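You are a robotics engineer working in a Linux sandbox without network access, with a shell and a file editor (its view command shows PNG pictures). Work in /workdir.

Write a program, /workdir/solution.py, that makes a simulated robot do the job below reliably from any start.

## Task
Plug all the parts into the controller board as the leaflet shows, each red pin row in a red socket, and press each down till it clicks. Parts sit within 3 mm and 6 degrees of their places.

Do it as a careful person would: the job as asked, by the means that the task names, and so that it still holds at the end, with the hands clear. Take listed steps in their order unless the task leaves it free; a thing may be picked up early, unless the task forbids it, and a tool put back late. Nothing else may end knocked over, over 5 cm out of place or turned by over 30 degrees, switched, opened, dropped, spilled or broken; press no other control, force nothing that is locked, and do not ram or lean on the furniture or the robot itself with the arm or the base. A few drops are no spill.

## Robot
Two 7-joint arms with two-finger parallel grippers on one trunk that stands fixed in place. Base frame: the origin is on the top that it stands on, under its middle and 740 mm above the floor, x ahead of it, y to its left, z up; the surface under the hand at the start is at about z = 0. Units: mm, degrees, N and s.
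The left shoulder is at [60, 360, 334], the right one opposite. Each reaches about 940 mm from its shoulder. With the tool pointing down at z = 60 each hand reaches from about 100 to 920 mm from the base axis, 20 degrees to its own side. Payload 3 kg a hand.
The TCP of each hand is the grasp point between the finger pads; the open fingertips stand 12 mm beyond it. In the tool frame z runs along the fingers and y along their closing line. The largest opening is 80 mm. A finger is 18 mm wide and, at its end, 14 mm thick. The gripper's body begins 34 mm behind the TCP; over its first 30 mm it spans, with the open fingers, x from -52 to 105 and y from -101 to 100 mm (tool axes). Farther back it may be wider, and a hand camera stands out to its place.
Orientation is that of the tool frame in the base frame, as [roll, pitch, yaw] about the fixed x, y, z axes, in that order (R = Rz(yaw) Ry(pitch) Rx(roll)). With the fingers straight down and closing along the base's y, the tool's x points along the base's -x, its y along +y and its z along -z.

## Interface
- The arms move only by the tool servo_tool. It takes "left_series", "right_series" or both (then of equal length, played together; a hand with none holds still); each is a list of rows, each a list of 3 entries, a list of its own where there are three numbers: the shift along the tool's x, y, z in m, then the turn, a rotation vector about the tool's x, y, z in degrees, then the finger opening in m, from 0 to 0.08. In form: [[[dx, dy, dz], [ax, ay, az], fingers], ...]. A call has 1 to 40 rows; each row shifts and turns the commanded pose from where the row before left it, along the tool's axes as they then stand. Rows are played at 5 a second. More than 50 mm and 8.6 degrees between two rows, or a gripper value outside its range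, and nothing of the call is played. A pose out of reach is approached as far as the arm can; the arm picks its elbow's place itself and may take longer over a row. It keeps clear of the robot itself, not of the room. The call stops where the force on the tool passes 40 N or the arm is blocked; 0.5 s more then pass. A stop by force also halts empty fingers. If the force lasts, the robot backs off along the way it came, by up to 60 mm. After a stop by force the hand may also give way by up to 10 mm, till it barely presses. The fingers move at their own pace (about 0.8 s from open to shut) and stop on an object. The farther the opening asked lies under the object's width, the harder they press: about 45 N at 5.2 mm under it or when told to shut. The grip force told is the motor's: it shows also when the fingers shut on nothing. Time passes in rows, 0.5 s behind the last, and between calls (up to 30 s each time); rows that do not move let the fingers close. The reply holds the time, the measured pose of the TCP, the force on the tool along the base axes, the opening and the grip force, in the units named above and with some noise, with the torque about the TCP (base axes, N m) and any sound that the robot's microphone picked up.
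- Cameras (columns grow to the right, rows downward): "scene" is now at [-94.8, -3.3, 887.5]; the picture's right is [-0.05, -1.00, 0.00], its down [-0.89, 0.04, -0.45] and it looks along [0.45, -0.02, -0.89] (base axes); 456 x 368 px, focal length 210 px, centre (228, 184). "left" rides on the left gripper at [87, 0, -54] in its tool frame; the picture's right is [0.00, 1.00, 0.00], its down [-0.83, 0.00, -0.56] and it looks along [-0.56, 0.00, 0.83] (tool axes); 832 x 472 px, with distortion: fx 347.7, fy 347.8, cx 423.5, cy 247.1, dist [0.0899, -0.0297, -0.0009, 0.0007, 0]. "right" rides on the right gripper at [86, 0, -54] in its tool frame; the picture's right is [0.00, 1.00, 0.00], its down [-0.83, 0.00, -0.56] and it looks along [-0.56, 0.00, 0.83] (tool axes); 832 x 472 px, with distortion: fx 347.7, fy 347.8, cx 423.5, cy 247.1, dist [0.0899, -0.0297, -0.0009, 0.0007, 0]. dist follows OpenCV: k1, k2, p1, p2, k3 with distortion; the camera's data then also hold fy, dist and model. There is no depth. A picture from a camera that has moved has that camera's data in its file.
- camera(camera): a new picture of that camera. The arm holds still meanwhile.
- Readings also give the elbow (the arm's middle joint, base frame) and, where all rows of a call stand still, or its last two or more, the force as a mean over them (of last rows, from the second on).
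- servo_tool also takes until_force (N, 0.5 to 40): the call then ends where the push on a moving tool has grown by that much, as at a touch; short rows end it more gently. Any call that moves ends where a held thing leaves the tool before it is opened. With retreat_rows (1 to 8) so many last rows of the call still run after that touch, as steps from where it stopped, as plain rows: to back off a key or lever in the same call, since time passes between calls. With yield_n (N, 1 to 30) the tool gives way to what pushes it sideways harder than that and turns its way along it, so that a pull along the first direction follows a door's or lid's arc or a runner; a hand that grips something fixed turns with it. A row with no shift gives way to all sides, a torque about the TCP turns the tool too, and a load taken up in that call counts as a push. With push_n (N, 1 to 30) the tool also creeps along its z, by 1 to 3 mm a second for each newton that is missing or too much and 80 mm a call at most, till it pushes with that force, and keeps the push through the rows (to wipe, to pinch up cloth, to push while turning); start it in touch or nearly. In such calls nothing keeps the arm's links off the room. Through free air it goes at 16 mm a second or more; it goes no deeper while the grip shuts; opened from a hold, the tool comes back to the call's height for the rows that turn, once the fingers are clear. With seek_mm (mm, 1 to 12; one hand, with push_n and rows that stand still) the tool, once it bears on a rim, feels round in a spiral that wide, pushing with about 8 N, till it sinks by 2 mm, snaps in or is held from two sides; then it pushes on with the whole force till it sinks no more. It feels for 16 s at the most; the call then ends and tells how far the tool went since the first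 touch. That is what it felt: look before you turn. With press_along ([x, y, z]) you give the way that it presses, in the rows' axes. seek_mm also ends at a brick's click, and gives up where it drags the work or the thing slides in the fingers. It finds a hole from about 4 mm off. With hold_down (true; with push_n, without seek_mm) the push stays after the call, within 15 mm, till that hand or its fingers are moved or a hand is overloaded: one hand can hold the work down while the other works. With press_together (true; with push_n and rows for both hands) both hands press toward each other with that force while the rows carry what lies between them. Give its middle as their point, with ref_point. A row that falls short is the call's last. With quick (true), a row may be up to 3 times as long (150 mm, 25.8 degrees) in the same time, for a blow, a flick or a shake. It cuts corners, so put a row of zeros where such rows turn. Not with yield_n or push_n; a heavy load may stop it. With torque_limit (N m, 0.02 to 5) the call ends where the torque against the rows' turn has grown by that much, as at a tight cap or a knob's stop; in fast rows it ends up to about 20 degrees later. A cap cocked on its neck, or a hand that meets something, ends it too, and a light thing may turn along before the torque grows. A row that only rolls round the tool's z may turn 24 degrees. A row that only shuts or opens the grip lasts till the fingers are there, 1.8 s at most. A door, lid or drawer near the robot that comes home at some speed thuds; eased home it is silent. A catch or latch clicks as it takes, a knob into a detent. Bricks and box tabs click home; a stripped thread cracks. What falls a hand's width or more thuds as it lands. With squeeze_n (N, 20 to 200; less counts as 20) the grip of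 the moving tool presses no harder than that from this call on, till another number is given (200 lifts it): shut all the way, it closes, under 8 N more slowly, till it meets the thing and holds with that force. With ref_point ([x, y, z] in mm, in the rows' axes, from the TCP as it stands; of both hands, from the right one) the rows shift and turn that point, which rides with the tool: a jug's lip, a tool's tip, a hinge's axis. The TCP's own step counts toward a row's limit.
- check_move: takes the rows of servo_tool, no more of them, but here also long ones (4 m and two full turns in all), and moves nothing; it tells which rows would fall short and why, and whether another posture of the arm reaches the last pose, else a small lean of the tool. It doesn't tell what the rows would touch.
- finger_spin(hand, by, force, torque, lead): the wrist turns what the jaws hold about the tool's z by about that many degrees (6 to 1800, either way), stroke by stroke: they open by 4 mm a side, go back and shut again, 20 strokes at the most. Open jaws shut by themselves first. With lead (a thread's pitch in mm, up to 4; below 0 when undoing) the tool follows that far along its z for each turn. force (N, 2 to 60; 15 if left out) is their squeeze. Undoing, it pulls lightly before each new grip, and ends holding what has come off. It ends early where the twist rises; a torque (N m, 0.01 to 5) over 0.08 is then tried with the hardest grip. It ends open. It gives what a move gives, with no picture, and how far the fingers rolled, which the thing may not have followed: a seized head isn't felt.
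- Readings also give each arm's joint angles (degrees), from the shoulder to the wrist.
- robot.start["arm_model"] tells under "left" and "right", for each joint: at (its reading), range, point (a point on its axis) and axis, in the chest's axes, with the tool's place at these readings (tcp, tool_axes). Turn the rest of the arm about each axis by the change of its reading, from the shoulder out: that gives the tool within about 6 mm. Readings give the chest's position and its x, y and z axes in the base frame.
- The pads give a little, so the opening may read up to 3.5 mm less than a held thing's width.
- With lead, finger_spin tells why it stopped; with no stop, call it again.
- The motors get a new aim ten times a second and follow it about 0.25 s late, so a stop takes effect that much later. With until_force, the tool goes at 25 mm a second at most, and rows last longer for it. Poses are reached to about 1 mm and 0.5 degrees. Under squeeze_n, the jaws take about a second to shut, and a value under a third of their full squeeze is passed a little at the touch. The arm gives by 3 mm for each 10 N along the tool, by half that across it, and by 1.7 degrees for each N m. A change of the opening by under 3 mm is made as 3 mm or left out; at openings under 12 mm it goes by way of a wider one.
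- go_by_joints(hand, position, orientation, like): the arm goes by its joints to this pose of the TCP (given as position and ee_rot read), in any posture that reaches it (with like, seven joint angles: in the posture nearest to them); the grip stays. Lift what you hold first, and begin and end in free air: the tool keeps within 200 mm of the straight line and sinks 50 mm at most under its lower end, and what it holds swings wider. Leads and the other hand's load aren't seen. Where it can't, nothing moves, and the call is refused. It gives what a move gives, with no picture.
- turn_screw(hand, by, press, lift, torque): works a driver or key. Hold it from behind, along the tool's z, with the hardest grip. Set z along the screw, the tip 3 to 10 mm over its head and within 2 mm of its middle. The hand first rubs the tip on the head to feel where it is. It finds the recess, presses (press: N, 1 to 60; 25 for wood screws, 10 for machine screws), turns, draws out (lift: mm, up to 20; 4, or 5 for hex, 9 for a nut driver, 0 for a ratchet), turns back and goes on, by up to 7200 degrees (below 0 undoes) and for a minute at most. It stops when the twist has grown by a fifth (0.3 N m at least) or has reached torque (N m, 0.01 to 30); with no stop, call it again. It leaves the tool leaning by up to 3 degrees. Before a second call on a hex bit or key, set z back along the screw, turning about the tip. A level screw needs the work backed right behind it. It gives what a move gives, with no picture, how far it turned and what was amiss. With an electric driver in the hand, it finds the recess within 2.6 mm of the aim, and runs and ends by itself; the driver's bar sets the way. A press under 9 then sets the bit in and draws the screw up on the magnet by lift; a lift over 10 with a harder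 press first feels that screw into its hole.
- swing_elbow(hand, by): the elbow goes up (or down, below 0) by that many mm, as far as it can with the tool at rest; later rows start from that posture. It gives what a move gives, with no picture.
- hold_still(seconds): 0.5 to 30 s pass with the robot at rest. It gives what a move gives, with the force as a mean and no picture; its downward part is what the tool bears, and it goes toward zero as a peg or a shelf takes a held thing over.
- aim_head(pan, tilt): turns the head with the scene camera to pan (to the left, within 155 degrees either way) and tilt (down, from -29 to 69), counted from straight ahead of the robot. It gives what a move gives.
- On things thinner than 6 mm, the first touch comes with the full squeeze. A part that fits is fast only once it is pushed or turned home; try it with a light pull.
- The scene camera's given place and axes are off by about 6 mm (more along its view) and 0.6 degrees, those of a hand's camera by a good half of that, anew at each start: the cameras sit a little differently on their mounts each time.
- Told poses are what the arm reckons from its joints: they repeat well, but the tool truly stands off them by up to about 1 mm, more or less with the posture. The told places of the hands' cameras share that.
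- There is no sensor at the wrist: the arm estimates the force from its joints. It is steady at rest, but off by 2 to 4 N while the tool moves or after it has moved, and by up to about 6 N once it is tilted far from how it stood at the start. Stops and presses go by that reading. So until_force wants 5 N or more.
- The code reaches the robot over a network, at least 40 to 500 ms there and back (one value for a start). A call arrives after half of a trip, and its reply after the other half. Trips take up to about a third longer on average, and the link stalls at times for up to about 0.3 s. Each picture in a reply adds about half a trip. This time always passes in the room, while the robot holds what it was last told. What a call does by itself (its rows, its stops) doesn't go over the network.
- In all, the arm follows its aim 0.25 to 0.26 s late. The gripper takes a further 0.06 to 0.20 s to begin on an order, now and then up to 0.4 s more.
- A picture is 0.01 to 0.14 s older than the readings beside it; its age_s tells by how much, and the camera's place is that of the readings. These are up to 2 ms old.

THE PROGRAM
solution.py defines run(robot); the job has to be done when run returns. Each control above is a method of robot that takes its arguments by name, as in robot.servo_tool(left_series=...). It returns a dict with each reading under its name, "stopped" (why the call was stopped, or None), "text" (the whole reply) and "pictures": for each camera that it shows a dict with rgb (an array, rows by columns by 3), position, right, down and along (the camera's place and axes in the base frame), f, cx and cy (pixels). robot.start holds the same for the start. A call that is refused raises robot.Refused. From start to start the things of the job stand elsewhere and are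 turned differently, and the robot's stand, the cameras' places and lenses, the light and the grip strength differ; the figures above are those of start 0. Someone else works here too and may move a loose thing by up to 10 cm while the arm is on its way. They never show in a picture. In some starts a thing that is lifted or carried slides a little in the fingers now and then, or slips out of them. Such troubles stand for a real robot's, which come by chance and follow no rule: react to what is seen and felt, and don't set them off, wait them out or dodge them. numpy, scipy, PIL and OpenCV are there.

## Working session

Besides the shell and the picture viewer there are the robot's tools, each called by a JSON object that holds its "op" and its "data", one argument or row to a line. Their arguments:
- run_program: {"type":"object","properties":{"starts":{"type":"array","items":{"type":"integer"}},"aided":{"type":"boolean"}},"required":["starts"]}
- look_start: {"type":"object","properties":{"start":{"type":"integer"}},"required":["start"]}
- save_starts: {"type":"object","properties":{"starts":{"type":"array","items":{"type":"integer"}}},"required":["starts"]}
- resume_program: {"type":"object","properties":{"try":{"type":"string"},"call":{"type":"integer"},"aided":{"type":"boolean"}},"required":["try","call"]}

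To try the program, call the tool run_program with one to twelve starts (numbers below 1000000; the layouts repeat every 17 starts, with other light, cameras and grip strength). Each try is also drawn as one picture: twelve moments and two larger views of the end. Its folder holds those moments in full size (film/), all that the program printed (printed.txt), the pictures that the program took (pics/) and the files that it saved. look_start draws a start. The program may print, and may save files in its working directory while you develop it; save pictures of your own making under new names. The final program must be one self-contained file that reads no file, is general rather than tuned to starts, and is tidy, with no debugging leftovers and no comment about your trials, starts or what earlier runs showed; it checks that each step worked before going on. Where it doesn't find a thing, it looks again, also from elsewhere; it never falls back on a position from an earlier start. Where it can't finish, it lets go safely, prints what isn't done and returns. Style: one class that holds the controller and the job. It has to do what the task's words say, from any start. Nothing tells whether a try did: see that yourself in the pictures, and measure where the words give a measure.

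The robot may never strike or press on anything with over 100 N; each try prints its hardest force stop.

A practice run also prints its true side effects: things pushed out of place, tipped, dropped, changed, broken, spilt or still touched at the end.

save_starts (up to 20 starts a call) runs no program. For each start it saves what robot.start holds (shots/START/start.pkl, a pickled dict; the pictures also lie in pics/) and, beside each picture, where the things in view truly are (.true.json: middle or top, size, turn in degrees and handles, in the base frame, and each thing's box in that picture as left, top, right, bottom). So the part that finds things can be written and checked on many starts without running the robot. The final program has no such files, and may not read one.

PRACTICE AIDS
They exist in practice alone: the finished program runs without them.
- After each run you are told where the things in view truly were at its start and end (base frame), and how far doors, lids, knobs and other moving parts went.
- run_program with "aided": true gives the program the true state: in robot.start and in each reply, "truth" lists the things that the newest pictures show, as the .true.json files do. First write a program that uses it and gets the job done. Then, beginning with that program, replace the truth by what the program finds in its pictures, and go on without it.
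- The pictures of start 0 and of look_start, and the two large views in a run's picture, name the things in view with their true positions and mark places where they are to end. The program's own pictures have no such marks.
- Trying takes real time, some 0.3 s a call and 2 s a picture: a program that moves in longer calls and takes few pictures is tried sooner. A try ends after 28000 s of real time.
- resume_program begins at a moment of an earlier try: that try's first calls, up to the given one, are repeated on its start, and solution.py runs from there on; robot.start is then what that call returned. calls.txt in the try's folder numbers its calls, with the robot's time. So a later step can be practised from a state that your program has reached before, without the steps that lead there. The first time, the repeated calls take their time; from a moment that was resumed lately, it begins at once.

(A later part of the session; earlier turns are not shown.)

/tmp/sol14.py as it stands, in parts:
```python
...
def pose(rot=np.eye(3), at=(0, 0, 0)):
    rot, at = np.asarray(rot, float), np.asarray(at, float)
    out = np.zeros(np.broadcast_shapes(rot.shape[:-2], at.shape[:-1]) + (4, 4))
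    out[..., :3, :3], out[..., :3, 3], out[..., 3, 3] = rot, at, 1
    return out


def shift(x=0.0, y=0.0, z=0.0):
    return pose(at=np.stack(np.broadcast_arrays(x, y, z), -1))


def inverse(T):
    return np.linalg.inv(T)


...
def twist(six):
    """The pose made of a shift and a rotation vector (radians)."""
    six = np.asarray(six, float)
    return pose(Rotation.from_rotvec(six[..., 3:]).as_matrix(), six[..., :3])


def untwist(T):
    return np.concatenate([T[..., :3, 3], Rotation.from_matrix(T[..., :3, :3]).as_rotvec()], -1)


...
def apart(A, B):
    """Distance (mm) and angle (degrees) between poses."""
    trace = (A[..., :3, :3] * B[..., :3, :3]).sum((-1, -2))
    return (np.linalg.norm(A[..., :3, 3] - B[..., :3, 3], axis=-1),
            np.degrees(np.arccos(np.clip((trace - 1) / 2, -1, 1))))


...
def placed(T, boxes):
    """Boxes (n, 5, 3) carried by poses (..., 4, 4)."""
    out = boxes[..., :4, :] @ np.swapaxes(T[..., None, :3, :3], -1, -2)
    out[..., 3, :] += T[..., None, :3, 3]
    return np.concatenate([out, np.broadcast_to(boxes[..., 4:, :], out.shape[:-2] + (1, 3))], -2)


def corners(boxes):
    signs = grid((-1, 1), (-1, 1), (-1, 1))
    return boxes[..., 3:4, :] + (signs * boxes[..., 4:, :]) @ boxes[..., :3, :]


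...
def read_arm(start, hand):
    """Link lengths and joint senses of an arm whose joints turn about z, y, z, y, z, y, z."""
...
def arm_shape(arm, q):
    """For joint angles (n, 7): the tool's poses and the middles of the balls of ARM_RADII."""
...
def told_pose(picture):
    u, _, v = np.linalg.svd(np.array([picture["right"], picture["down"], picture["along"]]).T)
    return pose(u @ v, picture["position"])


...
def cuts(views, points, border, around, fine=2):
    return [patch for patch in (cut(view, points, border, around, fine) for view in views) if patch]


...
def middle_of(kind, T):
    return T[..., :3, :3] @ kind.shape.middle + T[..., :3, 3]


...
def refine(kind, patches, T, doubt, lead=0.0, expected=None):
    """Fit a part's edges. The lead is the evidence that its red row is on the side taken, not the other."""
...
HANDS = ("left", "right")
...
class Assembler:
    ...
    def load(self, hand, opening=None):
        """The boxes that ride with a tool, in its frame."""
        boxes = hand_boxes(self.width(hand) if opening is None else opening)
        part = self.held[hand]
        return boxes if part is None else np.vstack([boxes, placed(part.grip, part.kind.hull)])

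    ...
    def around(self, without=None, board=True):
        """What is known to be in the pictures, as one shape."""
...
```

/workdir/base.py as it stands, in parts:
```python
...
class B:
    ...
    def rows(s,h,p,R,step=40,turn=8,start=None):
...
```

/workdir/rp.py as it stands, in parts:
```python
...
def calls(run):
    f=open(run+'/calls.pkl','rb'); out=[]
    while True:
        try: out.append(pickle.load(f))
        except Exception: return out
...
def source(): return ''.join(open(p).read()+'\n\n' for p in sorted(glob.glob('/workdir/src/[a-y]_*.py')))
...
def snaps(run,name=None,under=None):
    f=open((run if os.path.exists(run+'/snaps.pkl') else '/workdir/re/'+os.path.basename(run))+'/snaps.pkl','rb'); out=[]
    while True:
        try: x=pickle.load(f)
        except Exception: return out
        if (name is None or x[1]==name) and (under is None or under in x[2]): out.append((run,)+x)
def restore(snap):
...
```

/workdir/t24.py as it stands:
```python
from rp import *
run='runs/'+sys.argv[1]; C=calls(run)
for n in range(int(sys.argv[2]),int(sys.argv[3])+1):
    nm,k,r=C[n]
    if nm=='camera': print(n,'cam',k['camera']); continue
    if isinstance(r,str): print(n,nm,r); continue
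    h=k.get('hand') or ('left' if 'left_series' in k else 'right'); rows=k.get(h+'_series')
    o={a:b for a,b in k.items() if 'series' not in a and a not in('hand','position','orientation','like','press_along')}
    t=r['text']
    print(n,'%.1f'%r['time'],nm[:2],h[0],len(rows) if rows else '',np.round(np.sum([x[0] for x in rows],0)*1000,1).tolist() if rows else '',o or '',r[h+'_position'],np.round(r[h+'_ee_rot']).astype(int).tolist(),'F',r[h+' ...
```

View /tmp/a.png

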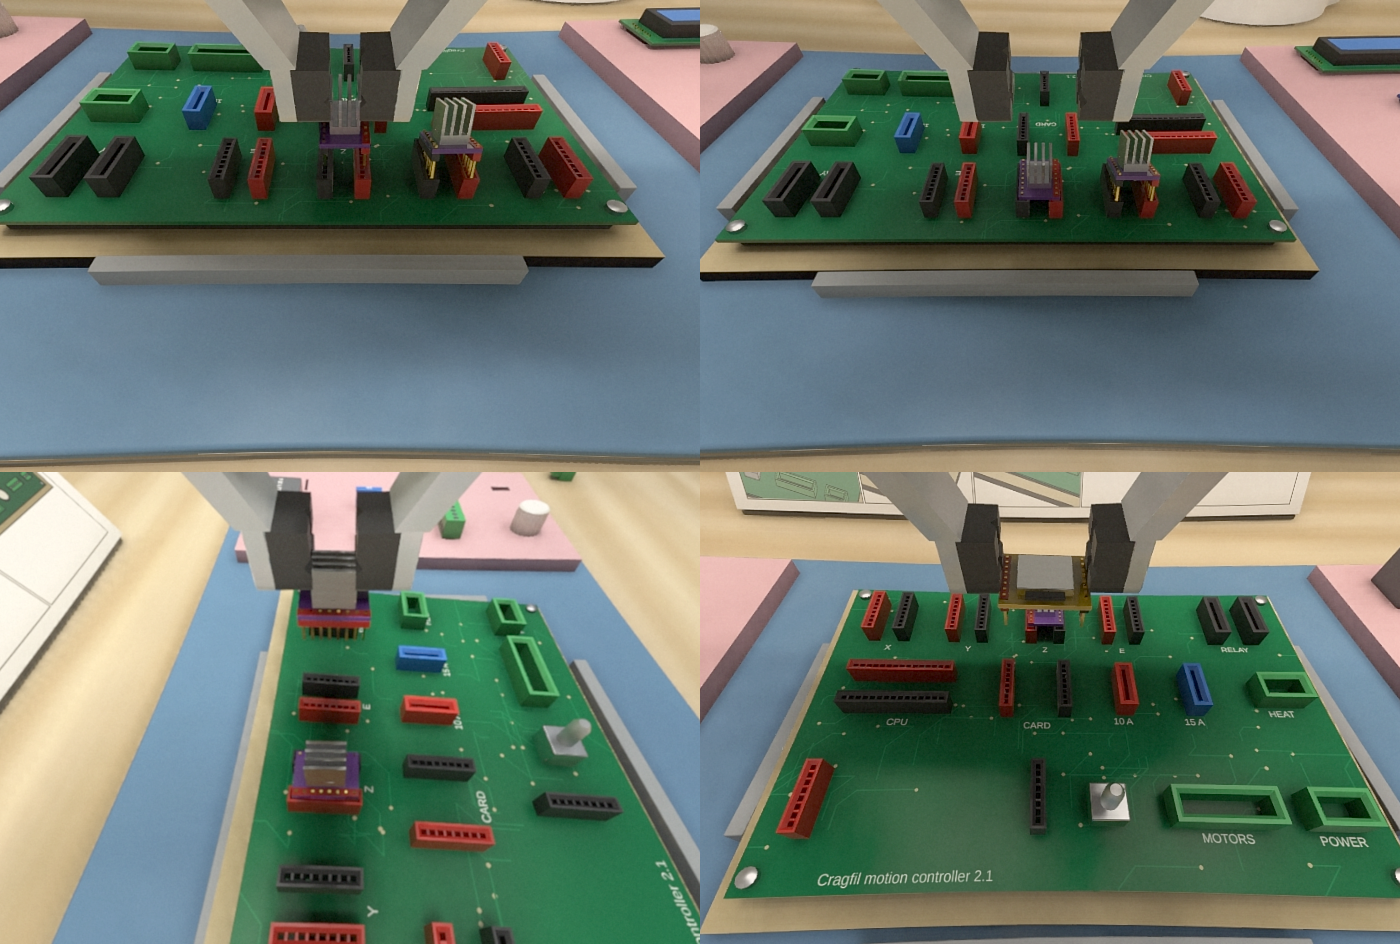

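```bash
cd /workdir && export OMP_NUM_THREADS=1 OPENBLAS_NUM_THREADS=1 && python3 - <<'EOF'
from rp import *
C=calls('runs/014_start38')
for n in (351,352,353,354): 
    t=C[n][2]['text']; print(n,[l for l in t.split('\n') if not l.startswith(('left','right_j','right_el','chest','head','right_t','right_p','right_e','right_w','right_g','right_f'))])
C=calls('runs/014_start36')
for n in (100,587,636): 
    t=C[n][2]['text']; print(n,[l for l in t.split('\n') if not l.startswith(('left','right','chest','head'))])
EOF
for a in "36 99 103" "36 586 590" "36 635 640" "37 97 101" "37 107 110" "37 769 773" "40 741 746"; do set -- $a; python3 t24.py 014_start$1 $2 $3 | cut -c1-150; done
```

```text
351 ['time: 617.1', 'right_mean force: [0.67, -2.5, 6.96]', "right joints allow a turn about the tool's z of: [280.0, -120.0]", 'the right tool went since the first touch: [-0.4, 0.9, -3.6]', 'stops so far: 1']
352 ['time: 619.2', 'right_mean force: [-3.67, -14.46, 24.94]', "right joints allow a turn about the tool's z of: [280.0, -120.0]", 'heard: snap', 'stops so far: 1']
353 ['time: 621.2', 'right_mean force: [1.52, -0.45, -0.42]', "right joints allow a turn about the tool's z of: [280.0, -120.0]", 'stops so far: 1']
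354 ['time: 623.8', "right joints allow a turn about the tool's z of: [280.0, -120.0]", 'stops so far: 1']
100 ['time: 194.1', 'the right tool went since the first touch: [-0.2, 0.1, -5.8]', 'heard: snap', 'stopped in row 8 (right hand): it sank and bears again, or is held from two sides; the commanded pose is now the measured one']
587 ['time: 974.6', 'the right tool went since the first touch: [-0.4, -0.2, -5.0]', 'heard: snap', 'stopped in row 8 (right hand): it sank and bears again, or is held from two sides; the commanded pose is now the measured one']
636 ['time: 1065.6', 'the right tool went since the first touch: [1.5, -0.4, -3.9]']
99 178.1 se r 6 [-0.8, -0.5, 8.3] {'until_force': 6} [376.7, 18.8, 59.1] [178, -1, 180] F [-0.1, -0.6, 0.9] w 8.2 stopped in row 5 (right hand): the f
100 194.1 se r 8 [0, 0, 0] {'push_n': 20, 'seek_mm': 1.5} [376.4, 19.0, 53.3] [178, -1, -179] F [-0.1, 1.5, 0.3] w 8.2 stopped in row 8 (right hand): 
stopped 
101 195.1 se r 1 [0, 0, 0]  [376.4, 19.0, 53.2] [178, -1, -179] F [0.0, 1.3, 0.4] w 17.2  
102 197.5 se r 9 [-0.0, -0.0, -44.9] {'until_force': 15} [376.3, 17.1, 98.7] [178, -1, -179] F [-0.9, 0.3, -0.8] w 17.2  
103 198.4 se r 1 [0, 0, 0]  [376.3, 17.3, 98.5] [178, -1, -179] F [-0.9, 0.3, -0.8] w 17.2  
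586 958.0 se r 6 [0.6, 0.4, 8.6] {'until_force': 6} [337.8, 10.0, 49.7] [-179, 2, -90] F [0.5, 0.2, 0.0] w 17.1 stopped in row 5 (right hand): the for
587 974.6 se r 8 [0, 0, 0] {'push_n': 20, 'seek_mm': 1.5} [337.3, 9.7, 44.3] [-179, 1, -90] F [0.3, -0.6, 0.4] w 17.1 stopped in row 8 (right hand): i
stopped 
588 975.6 se r 1 [0, 0, 0]  [337.2, 9.7, 44.2] [-179, 1, -90] F [0.0, -0.1, -0.8] w 24.1  
589 978.1 se r 9 [0.0, 0.1, -44.9] {'until_force': 15} [336.9, 9.3, 88.9] [-179, 1, -90] F [-0.5, -0.9, 0.3] w 24.1  
590 978.9 se r 1 [0, 0, 0]  [336.8, 9.5, 88.7] [-179, 1, -90] F [-0.5, -0.9, 0.3] w 24.1  
635 1048.3 se r 7 [-1.5, 0.4, 9.6] {'until_force': 6} [293.7, -10.0, 57.9] [179, -3, -90] F [1.1, -1.3, 0.5] w 24.9 stopped in row 6 (right hand): the
636 1065.6 se r 8 [0, 0, 0] {'push_n': 20, 'seek_mm': 1.5} [295.1, -10.5, 53.5] [180, -2, -89] F [4.8, 4.0, 4.8] w 24.9  
637 1067.8 se r 8 [0, 0, 0] {'push_n': 30} [294.8, -10.1, 48.9] [180, -2, -90] F [1.1, -2.0, 28.7] w 24.9  heard: snap
638 1069.8 se r 1 [0, 0, 0]  [294.8, -10.2, 49.0] [180, -2, -90] F [0.3, 0.0, 0.0] w 34.9  
639 1072.4 se r 10 [0.1, -0.0, -45.1] {'until_force': 15} [293.2, -10.1, 82.7] [180, -3, -90] F [0.0, -1.4, 0.2] w 34.9  
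640 1073.2 se r 1 [0, 0, 0]  [293.2, -10.3, 82.9] [180, -3, -90] F [0.3, -1.1, 0.1] w 34.9  
97 178.4 se l 7 [0.3, -0.8, 9.1] {'until_force': 6} [376.5, 20.2, 61.7] [180, 0, -180] F [-1.2, -0.2, 1.5] w 8.0 stopped in row 6 (left hand): the for
98 194.1 se l 8 [0, 0, 0] {'push_n': 20, 'seek_mm': 1.5} [376.5, 20.1, 53.8] [180, 0, 180] F [-1.6, 1.0, 2.7] w 8.0 stopped in row 8 (left hand): it s
stopped 
99 195.1 se l 1 [0, 0, 0]  [376.5, 20.1, 53.7] [180, 0, 180] F [-1.0, 0.1, 0.8] w 18.8  
100 197.5 se l 9 [0.0, -0.0, -44.9] {'until_force': 15} [376.3, 19.4, 98.3] [180, 0, 180] F [-0.6, -0.1, -1.1] w 18.8  
101 198.3 se l 1 [0, 0, 0]  [376.2, 19.4, 98.2] [180, 0, 180] F [-0.8, 0.1, -1.4] w 18.8  
107 209.3 se r 8 [-0.0, -0.0, 11.0] {'until_force': 6} [376.3, 19.9, 59.4] [180, 0, -90] F [-1.4, -0.4, 0.8] w 0.0 stopped in row 8 (right hand): the 
108 211.5 se r 8 [0, 0, 0] {'push_n': 20} [376.6, 20.4, 59.0] [-180, 0, -90] F [-6.0, -4.1, 19.7] w 0.0  
109 213.7 se r 8 [0, 0, 0] {'push_n': 30} [376.8, 20.7, 57.7] [-180, 0, -90] F [-6.8, -7.5, 28.9] w 0.0  
110 214.7 se r 2 [1.3, 0.5, -42.9]  [375.7, 18.5, 88.2] [180, 0, -90] F [-0.7, -0.5, -1.8] w 0.0  
769 1312.5 se r 7 [0.5, -0.4, 9.2] {'until_force': 6} [295.4, -10.0, 58.2] [179, 2, 0] F [-3.7, -2.1, 1.4] w 62.9 stopped in row 6 (right hand): the f
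770 1320.5 se r 8 [0, 0, 0] {'push_n': 20, 'seek_mm': 1.5} [294.9, -9.9, 51.7] [179, 2, 0] F [-2.4, -1.7, 2.3] w 62.9 stopped in row 8 (right hand): i
stopped 
771 1321.5 se r 1 [0, 0, 0]  [294.9, -9.8, 51.6] [179, 2, 0] F [-1.8, -1.2, 0.3] w 74.9  
772 1323.9 se r 9 [0.0, -0.1, -44.9] {'until_force': 15} [296.8, -9.3, 96.7] [179, 2, 0] F [-0.3, -0.7, -0.4] w 74.9  
773 1324.7 se r 1 [0, 0, 0]  [296.8, -9.3, 96.5] [179, 2, 0] F [-0.4, -0.7, -0.3] w 74.9  
741 1247.7 se r 6 [-0.6, 0.4, 8.9] {'until_force': 6} [245.1, 39.6, 58.4] [-179, -1, 179] F [1.9, 1.4, 2.8] w 62.9 stopped in row 5 (right hand): the 
742 1264.9 se r 8 [0, 0, 0] {'push_n': 20, 'seek_mm': 1.5} [245.1, 39.6, 55.8] [-179, -1, -179] F [3.7, -1.4, 5.9] w 62.9  
743 1267.0 se r 8 [0, 0, 0] {'push_n': 30} [244.8, 39.7, 50.5] [-179, 0, -180] F [-0.1, -9.0, 30.2] w 62.9  heard: snap
744 1268.4 se r 1 [0, 0, 0]  [244.9, 39.2, 50.6] [-179, 0, -180] F [0.3, -0.1, 2.1] w 74.8  
745 1271.0 se r 10 [-0.1, -0.5, -45.1] {'until_force': 15} [243.6, 40.7, 86.4] [-179, -1, -180] F [-0.9, 1.3, 1.0] w 74.8  
746 1271.7 se r 1 [0, 0, 0]  [243.6, 40.8, 86.3] [-179, -1, -180] F [-1.0, 1.1, 1.0] w 74.8  
```

```bash
cd /workdir && export OMP_NUM_THREADS=1 OPENBLAS_NUM_THREADS=1 && cat > t26.py <<'EOF'
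from rp import *
exec(source())
np.set_printoptions(suppress=True,linewidth=200,precision=2)
tool=lambda r,h: pose(Rotation.from_euler('xyz',r[h+'_ee_rot'],degrees=True).as_matrix(),r[h+'_position'])
seqs=[]; pairs=[]; G=[]
for run in sorted(glob.glob('runs/014_*')):
    C=calls(run); aim={h:None for h in HANDS}; cur=[]
    for n,(nm,k,r) in enumerate(C):
        if isinstance(r,str) or nm in('camera','start'): continue
        if nm=='go_by_joints':
            h=k['hand']; aim[h]=pose(Rotation.from_euler('xyz',k['orientation'],degrees=True).as_matrix(),k['position']); seqs.append(cur); cur=[]; size=999
            if r['stopped']: aim[h]=None
        else:
            h='left' if 'left_series' in k else 'right'
            if aim[h] is None: continue
            a0=aim[h]
            for d,a,w in k[h+'_series']: aim[h]=aim[h]@twist(np.r_[np.multiply(d,1000),np.radians(a)])
            size=apart(a0,aim[h])[0]
            if r['stopped'] or 'push_n' in k: aim[h]=None
        if aim[h] is None: continue
        T=tool(r,h); e=np.r_[T[:3,3]-aim[h][:3,3],np.degrees(Rotation.from_matrix(T[:3,:3]@aim[h][:3,:3].T).as_rotvec())]
        cur.append((size,e,T,aim[h],n,run[-2:]))
for q in seqs:
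    for a,b in zip(q,q[1:]): pairs.append((b[0],a[0],a[1],b[1],apart(a[2],b[2])[0]))
E=np.array([q[0][1] for q in seqs if q and q[0][0]==999]); print('goby',E.mean(0),E.std(0))
for lo,hi in((0,.001),(.001,.35),(.35,.5),(.5,.7),(.7,1),(1,2),(2,6),(6,20),(20,100)):
    P=[p for p in pairs if lo<=p[0]<hi and np.abs(p[3]).max()<4 and np.abs(p[2]).max()<4]
    if len(P)<4: continue
    A=np.array([p[2] for p in P]);B=np.array([p[3] for p in P])
    print(lo,hi,len(P),'still %.2f'%np.mean([p[4]<.15 for p in P]),'std',B.std(0),'corr',np.array([np.corrcoef(A[:,i],B[:,i])[0,1] for i in range(6)]),'dstd',(B-A).std(0)[:3])
EOF
python3 t26.py
```

```text
goby [-0.03 -0.02 -0.    0.   -0.01  0.01] [0.34 0.39 0.31 0.14 0.14 0.16]
0 0.001 569 still 0.33 std [0.32 0.37 0.36 0.12 0.12 0.12] corr [0.66 0.61 0.74 0.57 0.63 0.51] dstd [0.29 0.33 0.27]
0.001 0.35 31 still 0.42 std [0.36 0.3  0.35 0.11 0.14 0.17] corr [0.65 0.39 0.62 0.13 0.34 0.02] dstd [0.28 0.32 0.28]
0.35 0.5 111 still 0.23 std [0.33 0.38 0.39 0.15 0.16 0.15] corr [0.17 0.49 0.63 0.25 0.32 0.24] dstd [0.39 0.37 0.32]
0.5 0.7 244 still 0.12 std [0.34 0.36 0.44 0.17 0.15 0.16] corr [0.3  0.3  0.51 0.27 0.28 0.19] dstd [0.4  0.42 0.42]
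0.7 1 227 still 0.04 std [0.36 0.4  0.39 0.14 0.15 0.15] corr [0.26 0.43 0.43 0.25 0.13 0.22] dstd [0.43 0.42 0.44]
1 2 122 still 0.01 std [0.33 0.37 0.39 0.15 0.15 0.14] corr [0.35 0.35 0.37 0.18 0.22 0.26] dstd [0.4  0.47 0.5 ]
2 6 126 still 0.00 std [0.34 0.34 0.43 0.16 0.15 0.14] corr [0.19 0.22 0.42 0.17 0.31 0.07] dstd [0.43 0.42 0.48]
6 20 88 still 0.00 std [0.33 0.35 0.67 0.07 0.07 0.07] corr [ 0.1   0.13  0.33 -0.16 -0.08 -0.01] dstd [0.45 0.48 0.68]
20 100 358 still 0.00 std [0.57 0.46 0.59 0.11 0.12 0.12] corr [0.41 0.44 0.47 0.64 0.75 0.66] dstd [0.54 0.45 0.54]
```

```bash
cd /workdir && sh_() { awk -v a=$2 -v b=$3 '$1>=a && $1<=b' runs/014_start$1/dbg.txt | tr -s ' ' | cut -c1-130 | grep -v -E "fit SETB|empty_h|REFUSED|get_bear|find_kit|calibrate" | sed "s/^/$1/"; }; sh_ 35 385 502; sh_ 37 545 592; sh_ 37 712 728; sh_ 38 560 568; sh_ 39 28 45;  sh_ 36 186 197; sh_ 36 474 485; sh_ 40 238 249
```

```text
35 390 637.3 reach None dz 0.0
35 391 638.3 grasp left w 24.8 42.0 F [-0.2, 0.1, -0.7] short [-0.0, 0.1, 0.2]
35 395 642.6 measure 1 d [0.2, -1.0, 0.1] 4.0 deg e29.9 sh0.49 m0.6 sp0.4 seen1.11 lead238
35 395 642.6 choose_meeting left [x26/40 a2 tip[0, -7, 2] sk0 c1.2] (2)
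35 400 648.5 travel left [-12.2, 60.9, 55.9, 121.7, -69.4, -5.8, 30.0] -> False (0.2)
35 400 648.5 hand_over SETBACK the hands do not meet
35 403 648.5 travel left [50.9, 58.5, 33.3, 74.4, -34.0, 56.9, 90.0] -> False (0.1)
35 405 659.5 ! servo_tool the force on the tool changed by as much as was asked; the c 
35 406 660.5 ! servo_tool None heard: thud
35 407 662.9 put_down left -> None (0.4)
35 407 662.9 FIT 4 card reader
35 418 679.8 take_stock [view view] -> None (5.3)
35 418 679.8 forget card reader [558.2, -201.3, 135.0] -> None (5.5)
35 418 679.8 inspect card reader <[558.1, -201.1, 134.8] z[0.24, -0.69, 0.68] y27> lead238 False (7)
35 446 733.0 take_stock [view view view view view view] -> None (11.4)
35 474 792.6 take_stock [view view view view view view] -> None (13.0)
35 502 854.6 take_stock [view view view view view view] -> None (11.4)
35 502 854.6 locate SETBACK it is nowhere to be seen
35 502 854.6 FIT 4 card reader
37 564 922.3 take_stock [view view view view view view] -> None (11.1)
37 592 985.4 take_stock [view view view view view view] -> None (14.1)
37 592 985.4 locate SETBACK it is nowhere to be seen
37 592 985.4 FIT 5 processor
37 712 1222.2 measure 1 d [1.7, -1.6, -0.9] 0.5 deg e94.0 sh0.42 m2.1 sp0.0 seen1.11 lead559
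37 721 1233.3 reach None dz 0.0
37 722 1234.7 grasp right w 62.9 28.9 F [-0.9, 3.4, -0.9] short [0.2, 2.2, 0.7]
37 723 1236.3 ! servo_tool the force on the tool changed by as much as was asked; the c 
37 726 1240.8 ! servo_tool the held thing left the tool; the commanded pose is now the 
37 728 1246.5 pick_up SETBACK it slips out of the fingers
38 560 923.5 measure 1 d [-0.3, 0.3, -0.1] 1.5 deg e30.6 sh0.48 m0.1 sp0.8 seen1.03 lead3236
38 560 923.5 examine SETBACK it cannot be made out in the fingers
38 560 923.5 line_up SETBACK it cannot be made out in the fingers
38 560 923.5 plug_in SETBACK it cannot be made out in the fingers
38 566 933.2 travel left [12.2, 14.4, -57.2, 155.9, -142.4, -20.1, 55.0] -> False (0.2)
38 567 940.8 ! servo_tool the force on the tool changed by as much as was asked; the c 
38 568 941.7 ! servo_tool None heard: thud
39 28 56.5 take_stock [view view view view view view] -> None (56.1)
39 28 56.5 FIT 0 stepper driver
39 32 93.0 inspect stepper driver <[376.1, 370.2, 9.1] z[-0.49, -0.83, -0.26] y-120> lead256 True (1)
39 32 93.0 choose_grip stepper driver left [y20/32 a123 tip[-5, 0, -1] sk0 c0.9] (3)
39 36 102.2 measure 1 d [-0.3, 0.1, 0.0] 0.2 deg e-0.6 sh-0.17 m-3.0 sp0.0 seen0.98 lead254
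39 36 102.2 pick_up SETBACK it has been moved
39 36 102.2 FIT 0 stepper driver
39 40 108.8 inspect stepper driver <[354.5, 180.2, 19.1] z[-0.91, -0.33, -0.26] y-160> lead257 True (1)
39 40 108.8 choose_grip stepper driver right [y20/31 a100 tip[2, 0, -3] sk0 c1.5] (3)
39 45 122.9 measure 1 d [-1.0, 0.9, -0.0] 0.4 deg e20.1 sh0.68 m1.3 sp0.1 seen0.97 lead643
36 187 325.8 inspect stepper driver <[383.2, 339.6, 6.2] z[0.02, 0.0, 1.0] y-45> lead415 True (1)
36 187 325.8 choose_grip stepper driver left [x9/19 a1 tip[0, 0, 10] sk0 c0.7] (1)
36 191 331.6 measure 1 d [-0.4, 0.1, 0.1] 0.1 deg e-4.7 sh-0.63 m-3.0 sp0.0 seen1.01 lead416
36 191 331.6 pick_up SETBACK it has been moved
36 191 331.6 FIT 2 stepper driver
36 195 336.3 inspect stepper driver <[293.9, 295.9, 6.1] z[0.01, 0.0, 1.0] y0> lead335 True (1)
36 195 336.3 choose_grip stepper driver right [y12/22 a0 tip[-1, 0, 9] sk0 c0.8] (1)
36 479 790.9 measure 1 d [0.4, 0.3, -0.1] 0.3 deg e43.1 sh0.70 m-0.2 sp0.4 seen1.13 lead7
36 479 790.9 pick_up SETBACK it has been moved
36 479 790.9 FIT 5 processor
36 483 797.0 inspect processor <[303.6, 168.3, 19.3] z[-0.02, 0.01, 1.0] y-90> lead1707 True (2)
36 483 797.0 choose_grip processor right [x44/56 a0 tip[0, 0, 2] sk0 c0.9] (1)
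40 240 409.4 measure 1 d [0.9, 0.1, -0.1] 0.3 deg e26.3 sh0.49 m2.1 sp0.0 seen0.99 lead599
40 244 414.9 reach None dz 0.0
40 245 415.9 grasp right w 19.7 36.5 F [0.2, 0.2, 1.2] short [0.1, -0.3, 0.1]
40 249 419.9 measure 1 d [0.4, 0.4, 0.1] 0.9 deg e34.4 sh0.56 m1.1 sp0.2 seen1.15 lead1028
40 249 419.9 choose_meeting SETBACK the other hand cannot take it over
40 249 419.9 hand_over SETBACK the other hand cannot take it over
```

```bash
cd /workdir && export OMP_NUM_THREADS=1 OPENBLAS_NUM_THREADS=1 && cat > t27.py <<'EOF'
from rp import *
exec(source())
np.set_printoptions(suppress=True,linewidth=200,precision=1)
def squared(kind, grip):
    axis = grip[:3, np.abs(grip[1, :3]).argmax()]
    grip = twist([0, 0, 0, *np.cross(axis * np.sign(axis[1]), [0, 1, 0])]) @ grip
    return shift(y=-middle_of(kind, grip)[1]) @ grip
S=[x for run in sorted(glob.glob('runs/014_*')) for x in snaps(run,'examine')]; rows=[]
for x in S[int(sys.argv[1])::2]:
    s,a,k=restore(x); h,views=a; part=s.held[h]; own=[v for v in views if v.hand==h][0]; tool=own.tool; kind=part.kind
    G=squared(kind,part.grip); T=tool@G; patches=cuts([own],corners(placed(T,kind.hull)),14,s.around(part))
    f=refine(kind,patches,T,((2,2,2),(6,6,6),tool[:3,:3]),part.lead); D=inverse(tool)@f.pose; Q=squared(kind,D)
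    rv=np.degrees(Rotation.from_matrix(D[:3,:3]@Q[:3,:3].T).as_rotvec()); ry=np.degrees(Rotation.from_matrix(Q[:3,:3]@G[:3,:3].T).as_rotvec())[1]
    g=refine(kind,patches,T,((1.2,.4,1),(.7,3,.7),tool[:3,:3]),part.lead); E=inverse(tool)@g.pose; rv2=np.degrees(Rotation.from_matrix(E[:3,:3]@G[:3,:3].T).as_rotvec())
    rows.append((x[0][-2:],x[1],h,kind.name,part.hold.width,middle_of(kind,D)-middle_of(kind,G),rv+[0,ry,0],f.edges,f.share,middle_of(kind,E)-middle_of(kind,G),rv2,g.edges,g.share,apart(own.tool,s.tool(h))[0],k.get('fresh')))
pickle.dump(rows,open(f'/tmp/t27_{sys.argv[1]}.pkl','wb'))
EOF
python3 t27.py 0 & python3 t27.py 1; wait; python3 - <<'EOF'
import pickle,numpy as np
np.set_printoptions(suppress=True,linewidth=200,precision=2)
R=sorted(pickle.load(open('/tmp/t27_0.pkl','rb'))+pickle.load(open('/tmp/t27_1.pkl','rb')),key=lambda r:r[:2])
for key in sorted({(r[3],round(r[4])) for r in R}):
    X=[r for r in R if (r[3],round(r[4]))==key]; c=lambda i:np.array([r[i] for r in X])
    print(key,len(X),'free',np.sqrt((c(5)**2).mean(0)),np.sqrt((c(6)**2).mean(0)),'tied',np.sqrt((c(9)**2).mean(0)),np.sqrt((c(10)**2).mean(0)),'e',c(11).min().round(),'sh',c(12).min().round(2),(c(11)/c(7)).min().round(2))
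for key in sorted({(r[0],r[2]) for r in R}):
    X=[r for r in R if (r[0],r[2])==key]; c=lambda i:np.array([r[i] for r in X]); print(key,len(X),'y',np.median(c(5)[:,1]).round(2),np.std(c(5)[:,1]).round(2),'rot',np.median(c(6),0),end=' ; ')
print('\ntool lag',np.percentile([r[13] for r in R],[50,90,100]))
EOF
```

```text
('blue fuse', 18) 2 free [0.75 0.88 0.21] [0.57 2.45 1.27] tied [0.47 0.37 0.13] [0.08 2.2  0.08] e 7.0 sh 0.24 0.88
('card reader', 24) 7 free [0.98 0.63 0.35] [0.8  3.33 0.72] tied [0.72 0.61 0.43] [0.42 3.12 0.3 ] e 12.0 sh 0.22 0.95
('card reader', 26) 14 free [0.57 0.53 0.56] [1.19 3.31 1.74] tied [0.4  0.47 0.37] [0.44 2.89 0.3 ] e -8.0 sh -0.19 0.97
('display', 26) 6 free [0.89 0.86 1.38] [0.26 1.64 0.15] tied [0.82 0.81 1.24] [0.31 1.56 0.07] e 24.0 sh 0.26 0.99
('display', 66) 6 free [0.71 0.47 0.45] [1.34 0.81 1.06] tied [0.65 0.44 0.43] [0.55 0.76 0.28] e 55.0 sh 0.48 0.98
('processor', 18) 20 free [0.71 0.71 0.64] [1.34 0.68 0.86] tied [0.53 0.7  0.52] [0.53 0.73 0.33] e 3.0 sh 0.03 0.69
('processor', 44) 23 free [0.93 0.64 0.66] [1.62 1.59 1.66] tied [0.58 0.61 0.42] [0.43 1.35 0.31] e 12.0 sh 0.09 0.44
('relay', 26) 10 free [1.12 0.75 0.53] [0.36 1.8  1.1 ] tied [0.9  0.65 0.4 ] [0.22 1.75 0.21] e 10.0 sh 0.23 0.73
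('stepper driver', 9) 74 free [0.86 0.55 0.66] [1.99 2.68 1.65] tied [0.55 0.51 0.32] [0.59 1.07 0.36] e 9.0 sh 0.25 0.82
('stepper driver', 12) 13 free [1.46 0.64 1.4 ] [1.59 4.83 1.95] tied [0.9  0.66 0.71] [0.33 3.28 0.3 ] e 6.0 sh 0.18 0.66
('stepper driver', 15) 10 free [0.7  0.37 0.31] [2.69 2.08 1.19] tied [0.57 0.37 0.25] [1.06 1.55 0.4 ] e 12.0 sh 0.23 0.7
('stepper driver', 20) 48 free [0.95 0.66 0.59] [1.7  2.26 1.74] tied [0.52 0.55 0.39] [0.52 1.92 0.43] e 5.0 sh 0.11 0.37
('35', 'left') 14 y -0.56 0.73 rot [-0.64 -0.38 -0.18] ; ('35', 'right') 17 y 0.14 0.17 rot [ 0.44 -0.38 -0.17] ; ('36', 'left') 15 y 0.12 0.21 rot [ 0.26 -1.3   0.36] ; ('36', 'right') 26 y 0.87 0.16 rot [ 0.2  -0.41  0.11] ; ('37', 'left') 17 y -0.19 0.25 rot [-0.53 -0.09 -0.16] ; ('37', 'right') 17 y -0.64 0.2 rot [ 0.2  -1.29  0.06] ; ('38', 'left') 27 y 0.77 0.42 rot [-0.06  0.22 -0.08] ; ('38', 'right') 18 y 0.16 0.17 rot [0.46 1.17 0.24] ; ('39', 'left') 16 y 0.57 0.15 rot [ 0.55 -0.51 -0.25] ; ('39', 'right') 24 y 0.87 0.25 rot [ 0.17 -0.11  0.03] ; ('40', 'left') 13 y -0.04 0.22 rot [-2.16  0.36 -0.31] ; ('40', 'right') 29 y -0.31 0.18 rot [-0.55 -0.26 -0.18] ; 
tool lag [1.25 2.4  3.21]
```

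```bash
cd /workdir && export OMP_NUM_THREADS=1 OPENBLAS_NUM_THREADS=1 && cat > t28.py <<'EOF'
from rp import *
exec(source())
np.set_printoptions(suppress=True,linewidth=200,precision=2)
tool=lambda r,h: pose(Rotation.from_euler('xyz',r[h+'_ee_rot'],degrees=True).as_matrix(),r[h+'_position'])
for run in sorted(glob.glob('runs/014_*'))[:3]:
    C=calls(run); last=C[0]; M0={h:inverse(tool(C[0][2],h))@told_pose(C[0][2]['pictures'][h]) for h in HANDS}; D={}
    for n,(nm,k,r) in enumerate(C):
        if isinstance(r,str): continue
        if nm=='camera':
            h=k['camera']; d=untwist(inverse(tool(last[2],h))@told_pose(r['pictures'][h])@inverse(M0[h])); d[3:]*=57.3
            rows=last[1].get(h+'_series'); kind='other' if last[1].get('hand',h)!=h or (last[0]=='servo_tool' and not rows) else 'goby' if last[0]!='servo_tool' else 'rest' if not np.any([x[0] for x in rows]) else 'move'
            D.setdefault((h,kind),[]).append(d)
        else: last=(nm,k,r)
    for key in sorted(D): print(run[-2:],key,len(D[key]),np.mean(D[key],0),np.std(D[key],0))
print(C[0][2]['pictures']['left'],C[0][2]['left_position'],C[0][2]['left_ee_rot'])
EOF
python3 t28.py
```

```text
35 ('left', 'goby') 74 [-0.08  0.59 -0.31 -0.04 -0.07 -0.01] [0.53 0.84 0.32 0.07 0.07 0.1 ]
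35 ('left', 'other') 4 [ 0.39  1.02  0.6  -0.1  -0.08 -0.07] [0.91 0.81 0.09 0.08 0.09 0.02]
35 ('left', 'rest') 20 [-0.04  0.53  0.05 -0.04 -0.06 -0.03] [0.67 0.86 0.32 0.06 0.06 0.03]
35 ('right', 'goby') 58 [ 0.4  -0.43 -0.24 -0.08  0.01  0.02] [0.73 0.7  0.35 0.07 0.06 0.07]
35 ('right', 'other') 2 [ 1.47  0.9   0.39 -0.19 -0.05 -0.03] [0.02 0.   0.09 0.03 0.01 0.02]
35 ('right', 'rest') 24 [ 0.36 -0.37  0.09 -0.07  0.02  0.02] [0.97 0.69 0.35 0.07 0.03 0.03]
36 ('left', 'goby') 42 [ 0.63  0.29 -0.2   0.02  0.02 -0.  ] [0.5  0.53 0.25 0.05 0.08 0.1 ]
36 ('left', 'other') 2 [ 1.59 -0.98 -0.24  0.05  0.06  0.  ] [0.09 0.02 0.04 0.01 0.03 0.02]
36 ('left', 'rest') 25 [ 0.14 -0.17  0.03  0.01  0.04  0.01] [0.16 0.31 0.31 0.02 0.03 0.03]
36 ('right', 'goby') 18 [-0.05 -0.37 -0.05  0.03  0.04 -0.05] [0.65 0.57 0.21 0.05 0.04 0.08]
36 ('right', 'other') 1 [ 0.1   0.02  0.53  0.04  0.1  -0.01] [0. 0. 0. 0. 0. 0.]
36 ('right', 'rest') 41 [-0.08 -0.66  0.05  0.01  0.03 -0.03] [0.67 0.73 0.26 0.03 0.04 0.03]
37 ('left', 'goby') 92 [-0.53 -0.3  -0.05 -0.04 -0.06  0.02] [0.81 0.56 0.43 0.08 0.09 0.09]
37 ('left', 'other') 2 [-0.37  1.42  1.26 -0.03  0.14  0.09] [0.05 0.26 0.02 0.03 0.   0.04]
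37 ('left', 'rest') 26 [-0.27  0.05 -0.05 -0.02 -0.01 -0.02] [0.62 0.75 0.42 0.07 0.1  0.04]
37 ('right', 'goby') 28 [ 1.    0.62  0.33 -0.08  0.05  0.01] [0.7  1.27 0.41 0.11 0.1  0.08]
37 ('right', 'other') 2 [ 1.66  0.57 -0.13 -0.12  0.14 -0.09] [0.14 0.17 0.01 0.01 0.   0.  ]
37 ('right', 'rest') 26 [ 1.13  1.61  0.14 -0.17  0.1  -0.03] [0.92 1.11 0.3  0.11 0.1  0.03]
{'position': array([420.1, 211.3, 328.2]), 'right': array([-0.,  1., -0.]), 'down': array([0.83, 0.  , 0.56]), 'along': array([ 0.56, -0.  , -0.83]), 'f': 347.7, 'cx': 423.5, 'cy': 247.1, 'fy': 347.8, 'dist': array([ 0.09, -0.03, -0.  ,  0.  ,  0.  ]), 'model': 'radial', 'age_s': 0.018} [507.8, 211.7, 274.5] [180.0, 0.0, 180.0]
```

```bash
cd /workdir && export OMP_NUM_THREADS=1 OPENBLAS_NUM_THREADS=1 && cat > t28.py <<'EOF'
from rp import *
exec(source())
np.set_printoptions(suppress=True,linewidth=200,precision=2)
tool=lambda r,h: pose(Rotation.from_euler('xyz',r[h+'_ee_rot'],degrees=True).as_matrix(),r[h+'_position'])
for run in sorted(glob.glob('runs/014_*'))[:3]:
    C=calls(run); last=C[0]; M0={h:inverse(tool(C[0][2],h))@told_pose(C[0][2]['pictures'][h]) for h in HANDS}; D={h:[] for h in HANDS}
    for n,(nm,k,r) in enumerate(C):
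        if isinstance(r,str): continue
        if nm=='camera':
            h=k['camera']; T=tool(last[2],h); D[h].append((T,told_pose(r['pictures'][h])@inverse(M0[h]),np.array(last[2][h+'_joint angles']),last[0]=='servo_tool'))
        else: last=(nm,k,r)
    for h in HANDS:
        T,V,q,rest=(np.array(x) for x in zip(*D[h])); d=(V-T)[:,:3,3]; n=len(d); I=np.tile(np.eye(3),(n,1,1)); R=T[:,:3,:3]; P=T[:,:3,3]
        arm=read_arm(C[0][2],h); J=np.stack([(arm_shape(arm,q+np.eye(7)[j]*.1)[0]-arm_shape(arm,q)[0])[:,:3,3]/.1 for j in range(7)],-1)
        lin=np.concatenate([I*P[:,j,None,None] for j in range(3)],-1); out=[]
        for name,A in (('R',[R]),('R+I',[R,I]),('R+I+lin',[R,I,lin]),('R+I+J',[R,I,J])):
            A=np.concatenate(A,-1).reshape(3*n,-1); x=np.linalg.lstsq(A,d.ravel(),rcond=None)[0]; res=(d.ravel()-A@x).reshape(n,3); out.append(f'{name} {res.std():.2f}/{res[rest].std():.2f}')
            if name=='R+I': x0=x
        print(run[-2:],h,n,d.std(0),out,x0)
EOF
python3 t28.py
```

```text
35 left 98 [0.69 0.57 0.22] ['R 0.63/0.71', 'R+I 0.20/0.16', 'R+I+lin 0.19/0.15', 'R+I+J 0.20/0.15'] [ 0.42  0.89  0.31  0.72 -0.98  0.41]
35 right 84 [0.73 0.46 0.28] ['R 0.53/0.59', 'R+I 0.20/0.21', 'R+I+lin 0.19/0.20', 'R+I+J 0.19/0.21'] [ 0.93 -0.18  0.23  1.22  0.32  0.22]
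36 left 69 [0.44 0.65 0.34] ['R 0.40/0.42', 'R+I 0.19/0.15', 'R+I+lin 0.18/0.14', 'R+I+J 0.18/0.15'] [ 1.09 -0.2   0.17  0.98  0.21  0.22]
36 right 60 [0.69 0.65 0.25] ['R 0.49/0.50', 'R+I 0.17/0.15', 'R+I+lin 0.16/0.15', 'R+I+J 0.16/0.15'] [ 0.23 -1.07  0.12  0.01  1.11  0.13]
37 left 120 [0.48 0.7  0.32] ['R 0.53/0.61', 'R+I 0.20/0.17', 'R+I+lin 0.19/0.17', 'R+I+J 0.20/0.17'] [-1.06  0.54  0.23 -1.15 -0.75  0.45]
37 right 56 [0.71 1.1  0.31] ['R 0.77/0.74', 'R+I 0.18/0.16', 'R+I+lin 0.16/0.16', 'R+I+J 0.17/0.16'] [ 0.43  1.35  0.44  0.13 -1.67  0.22]
```

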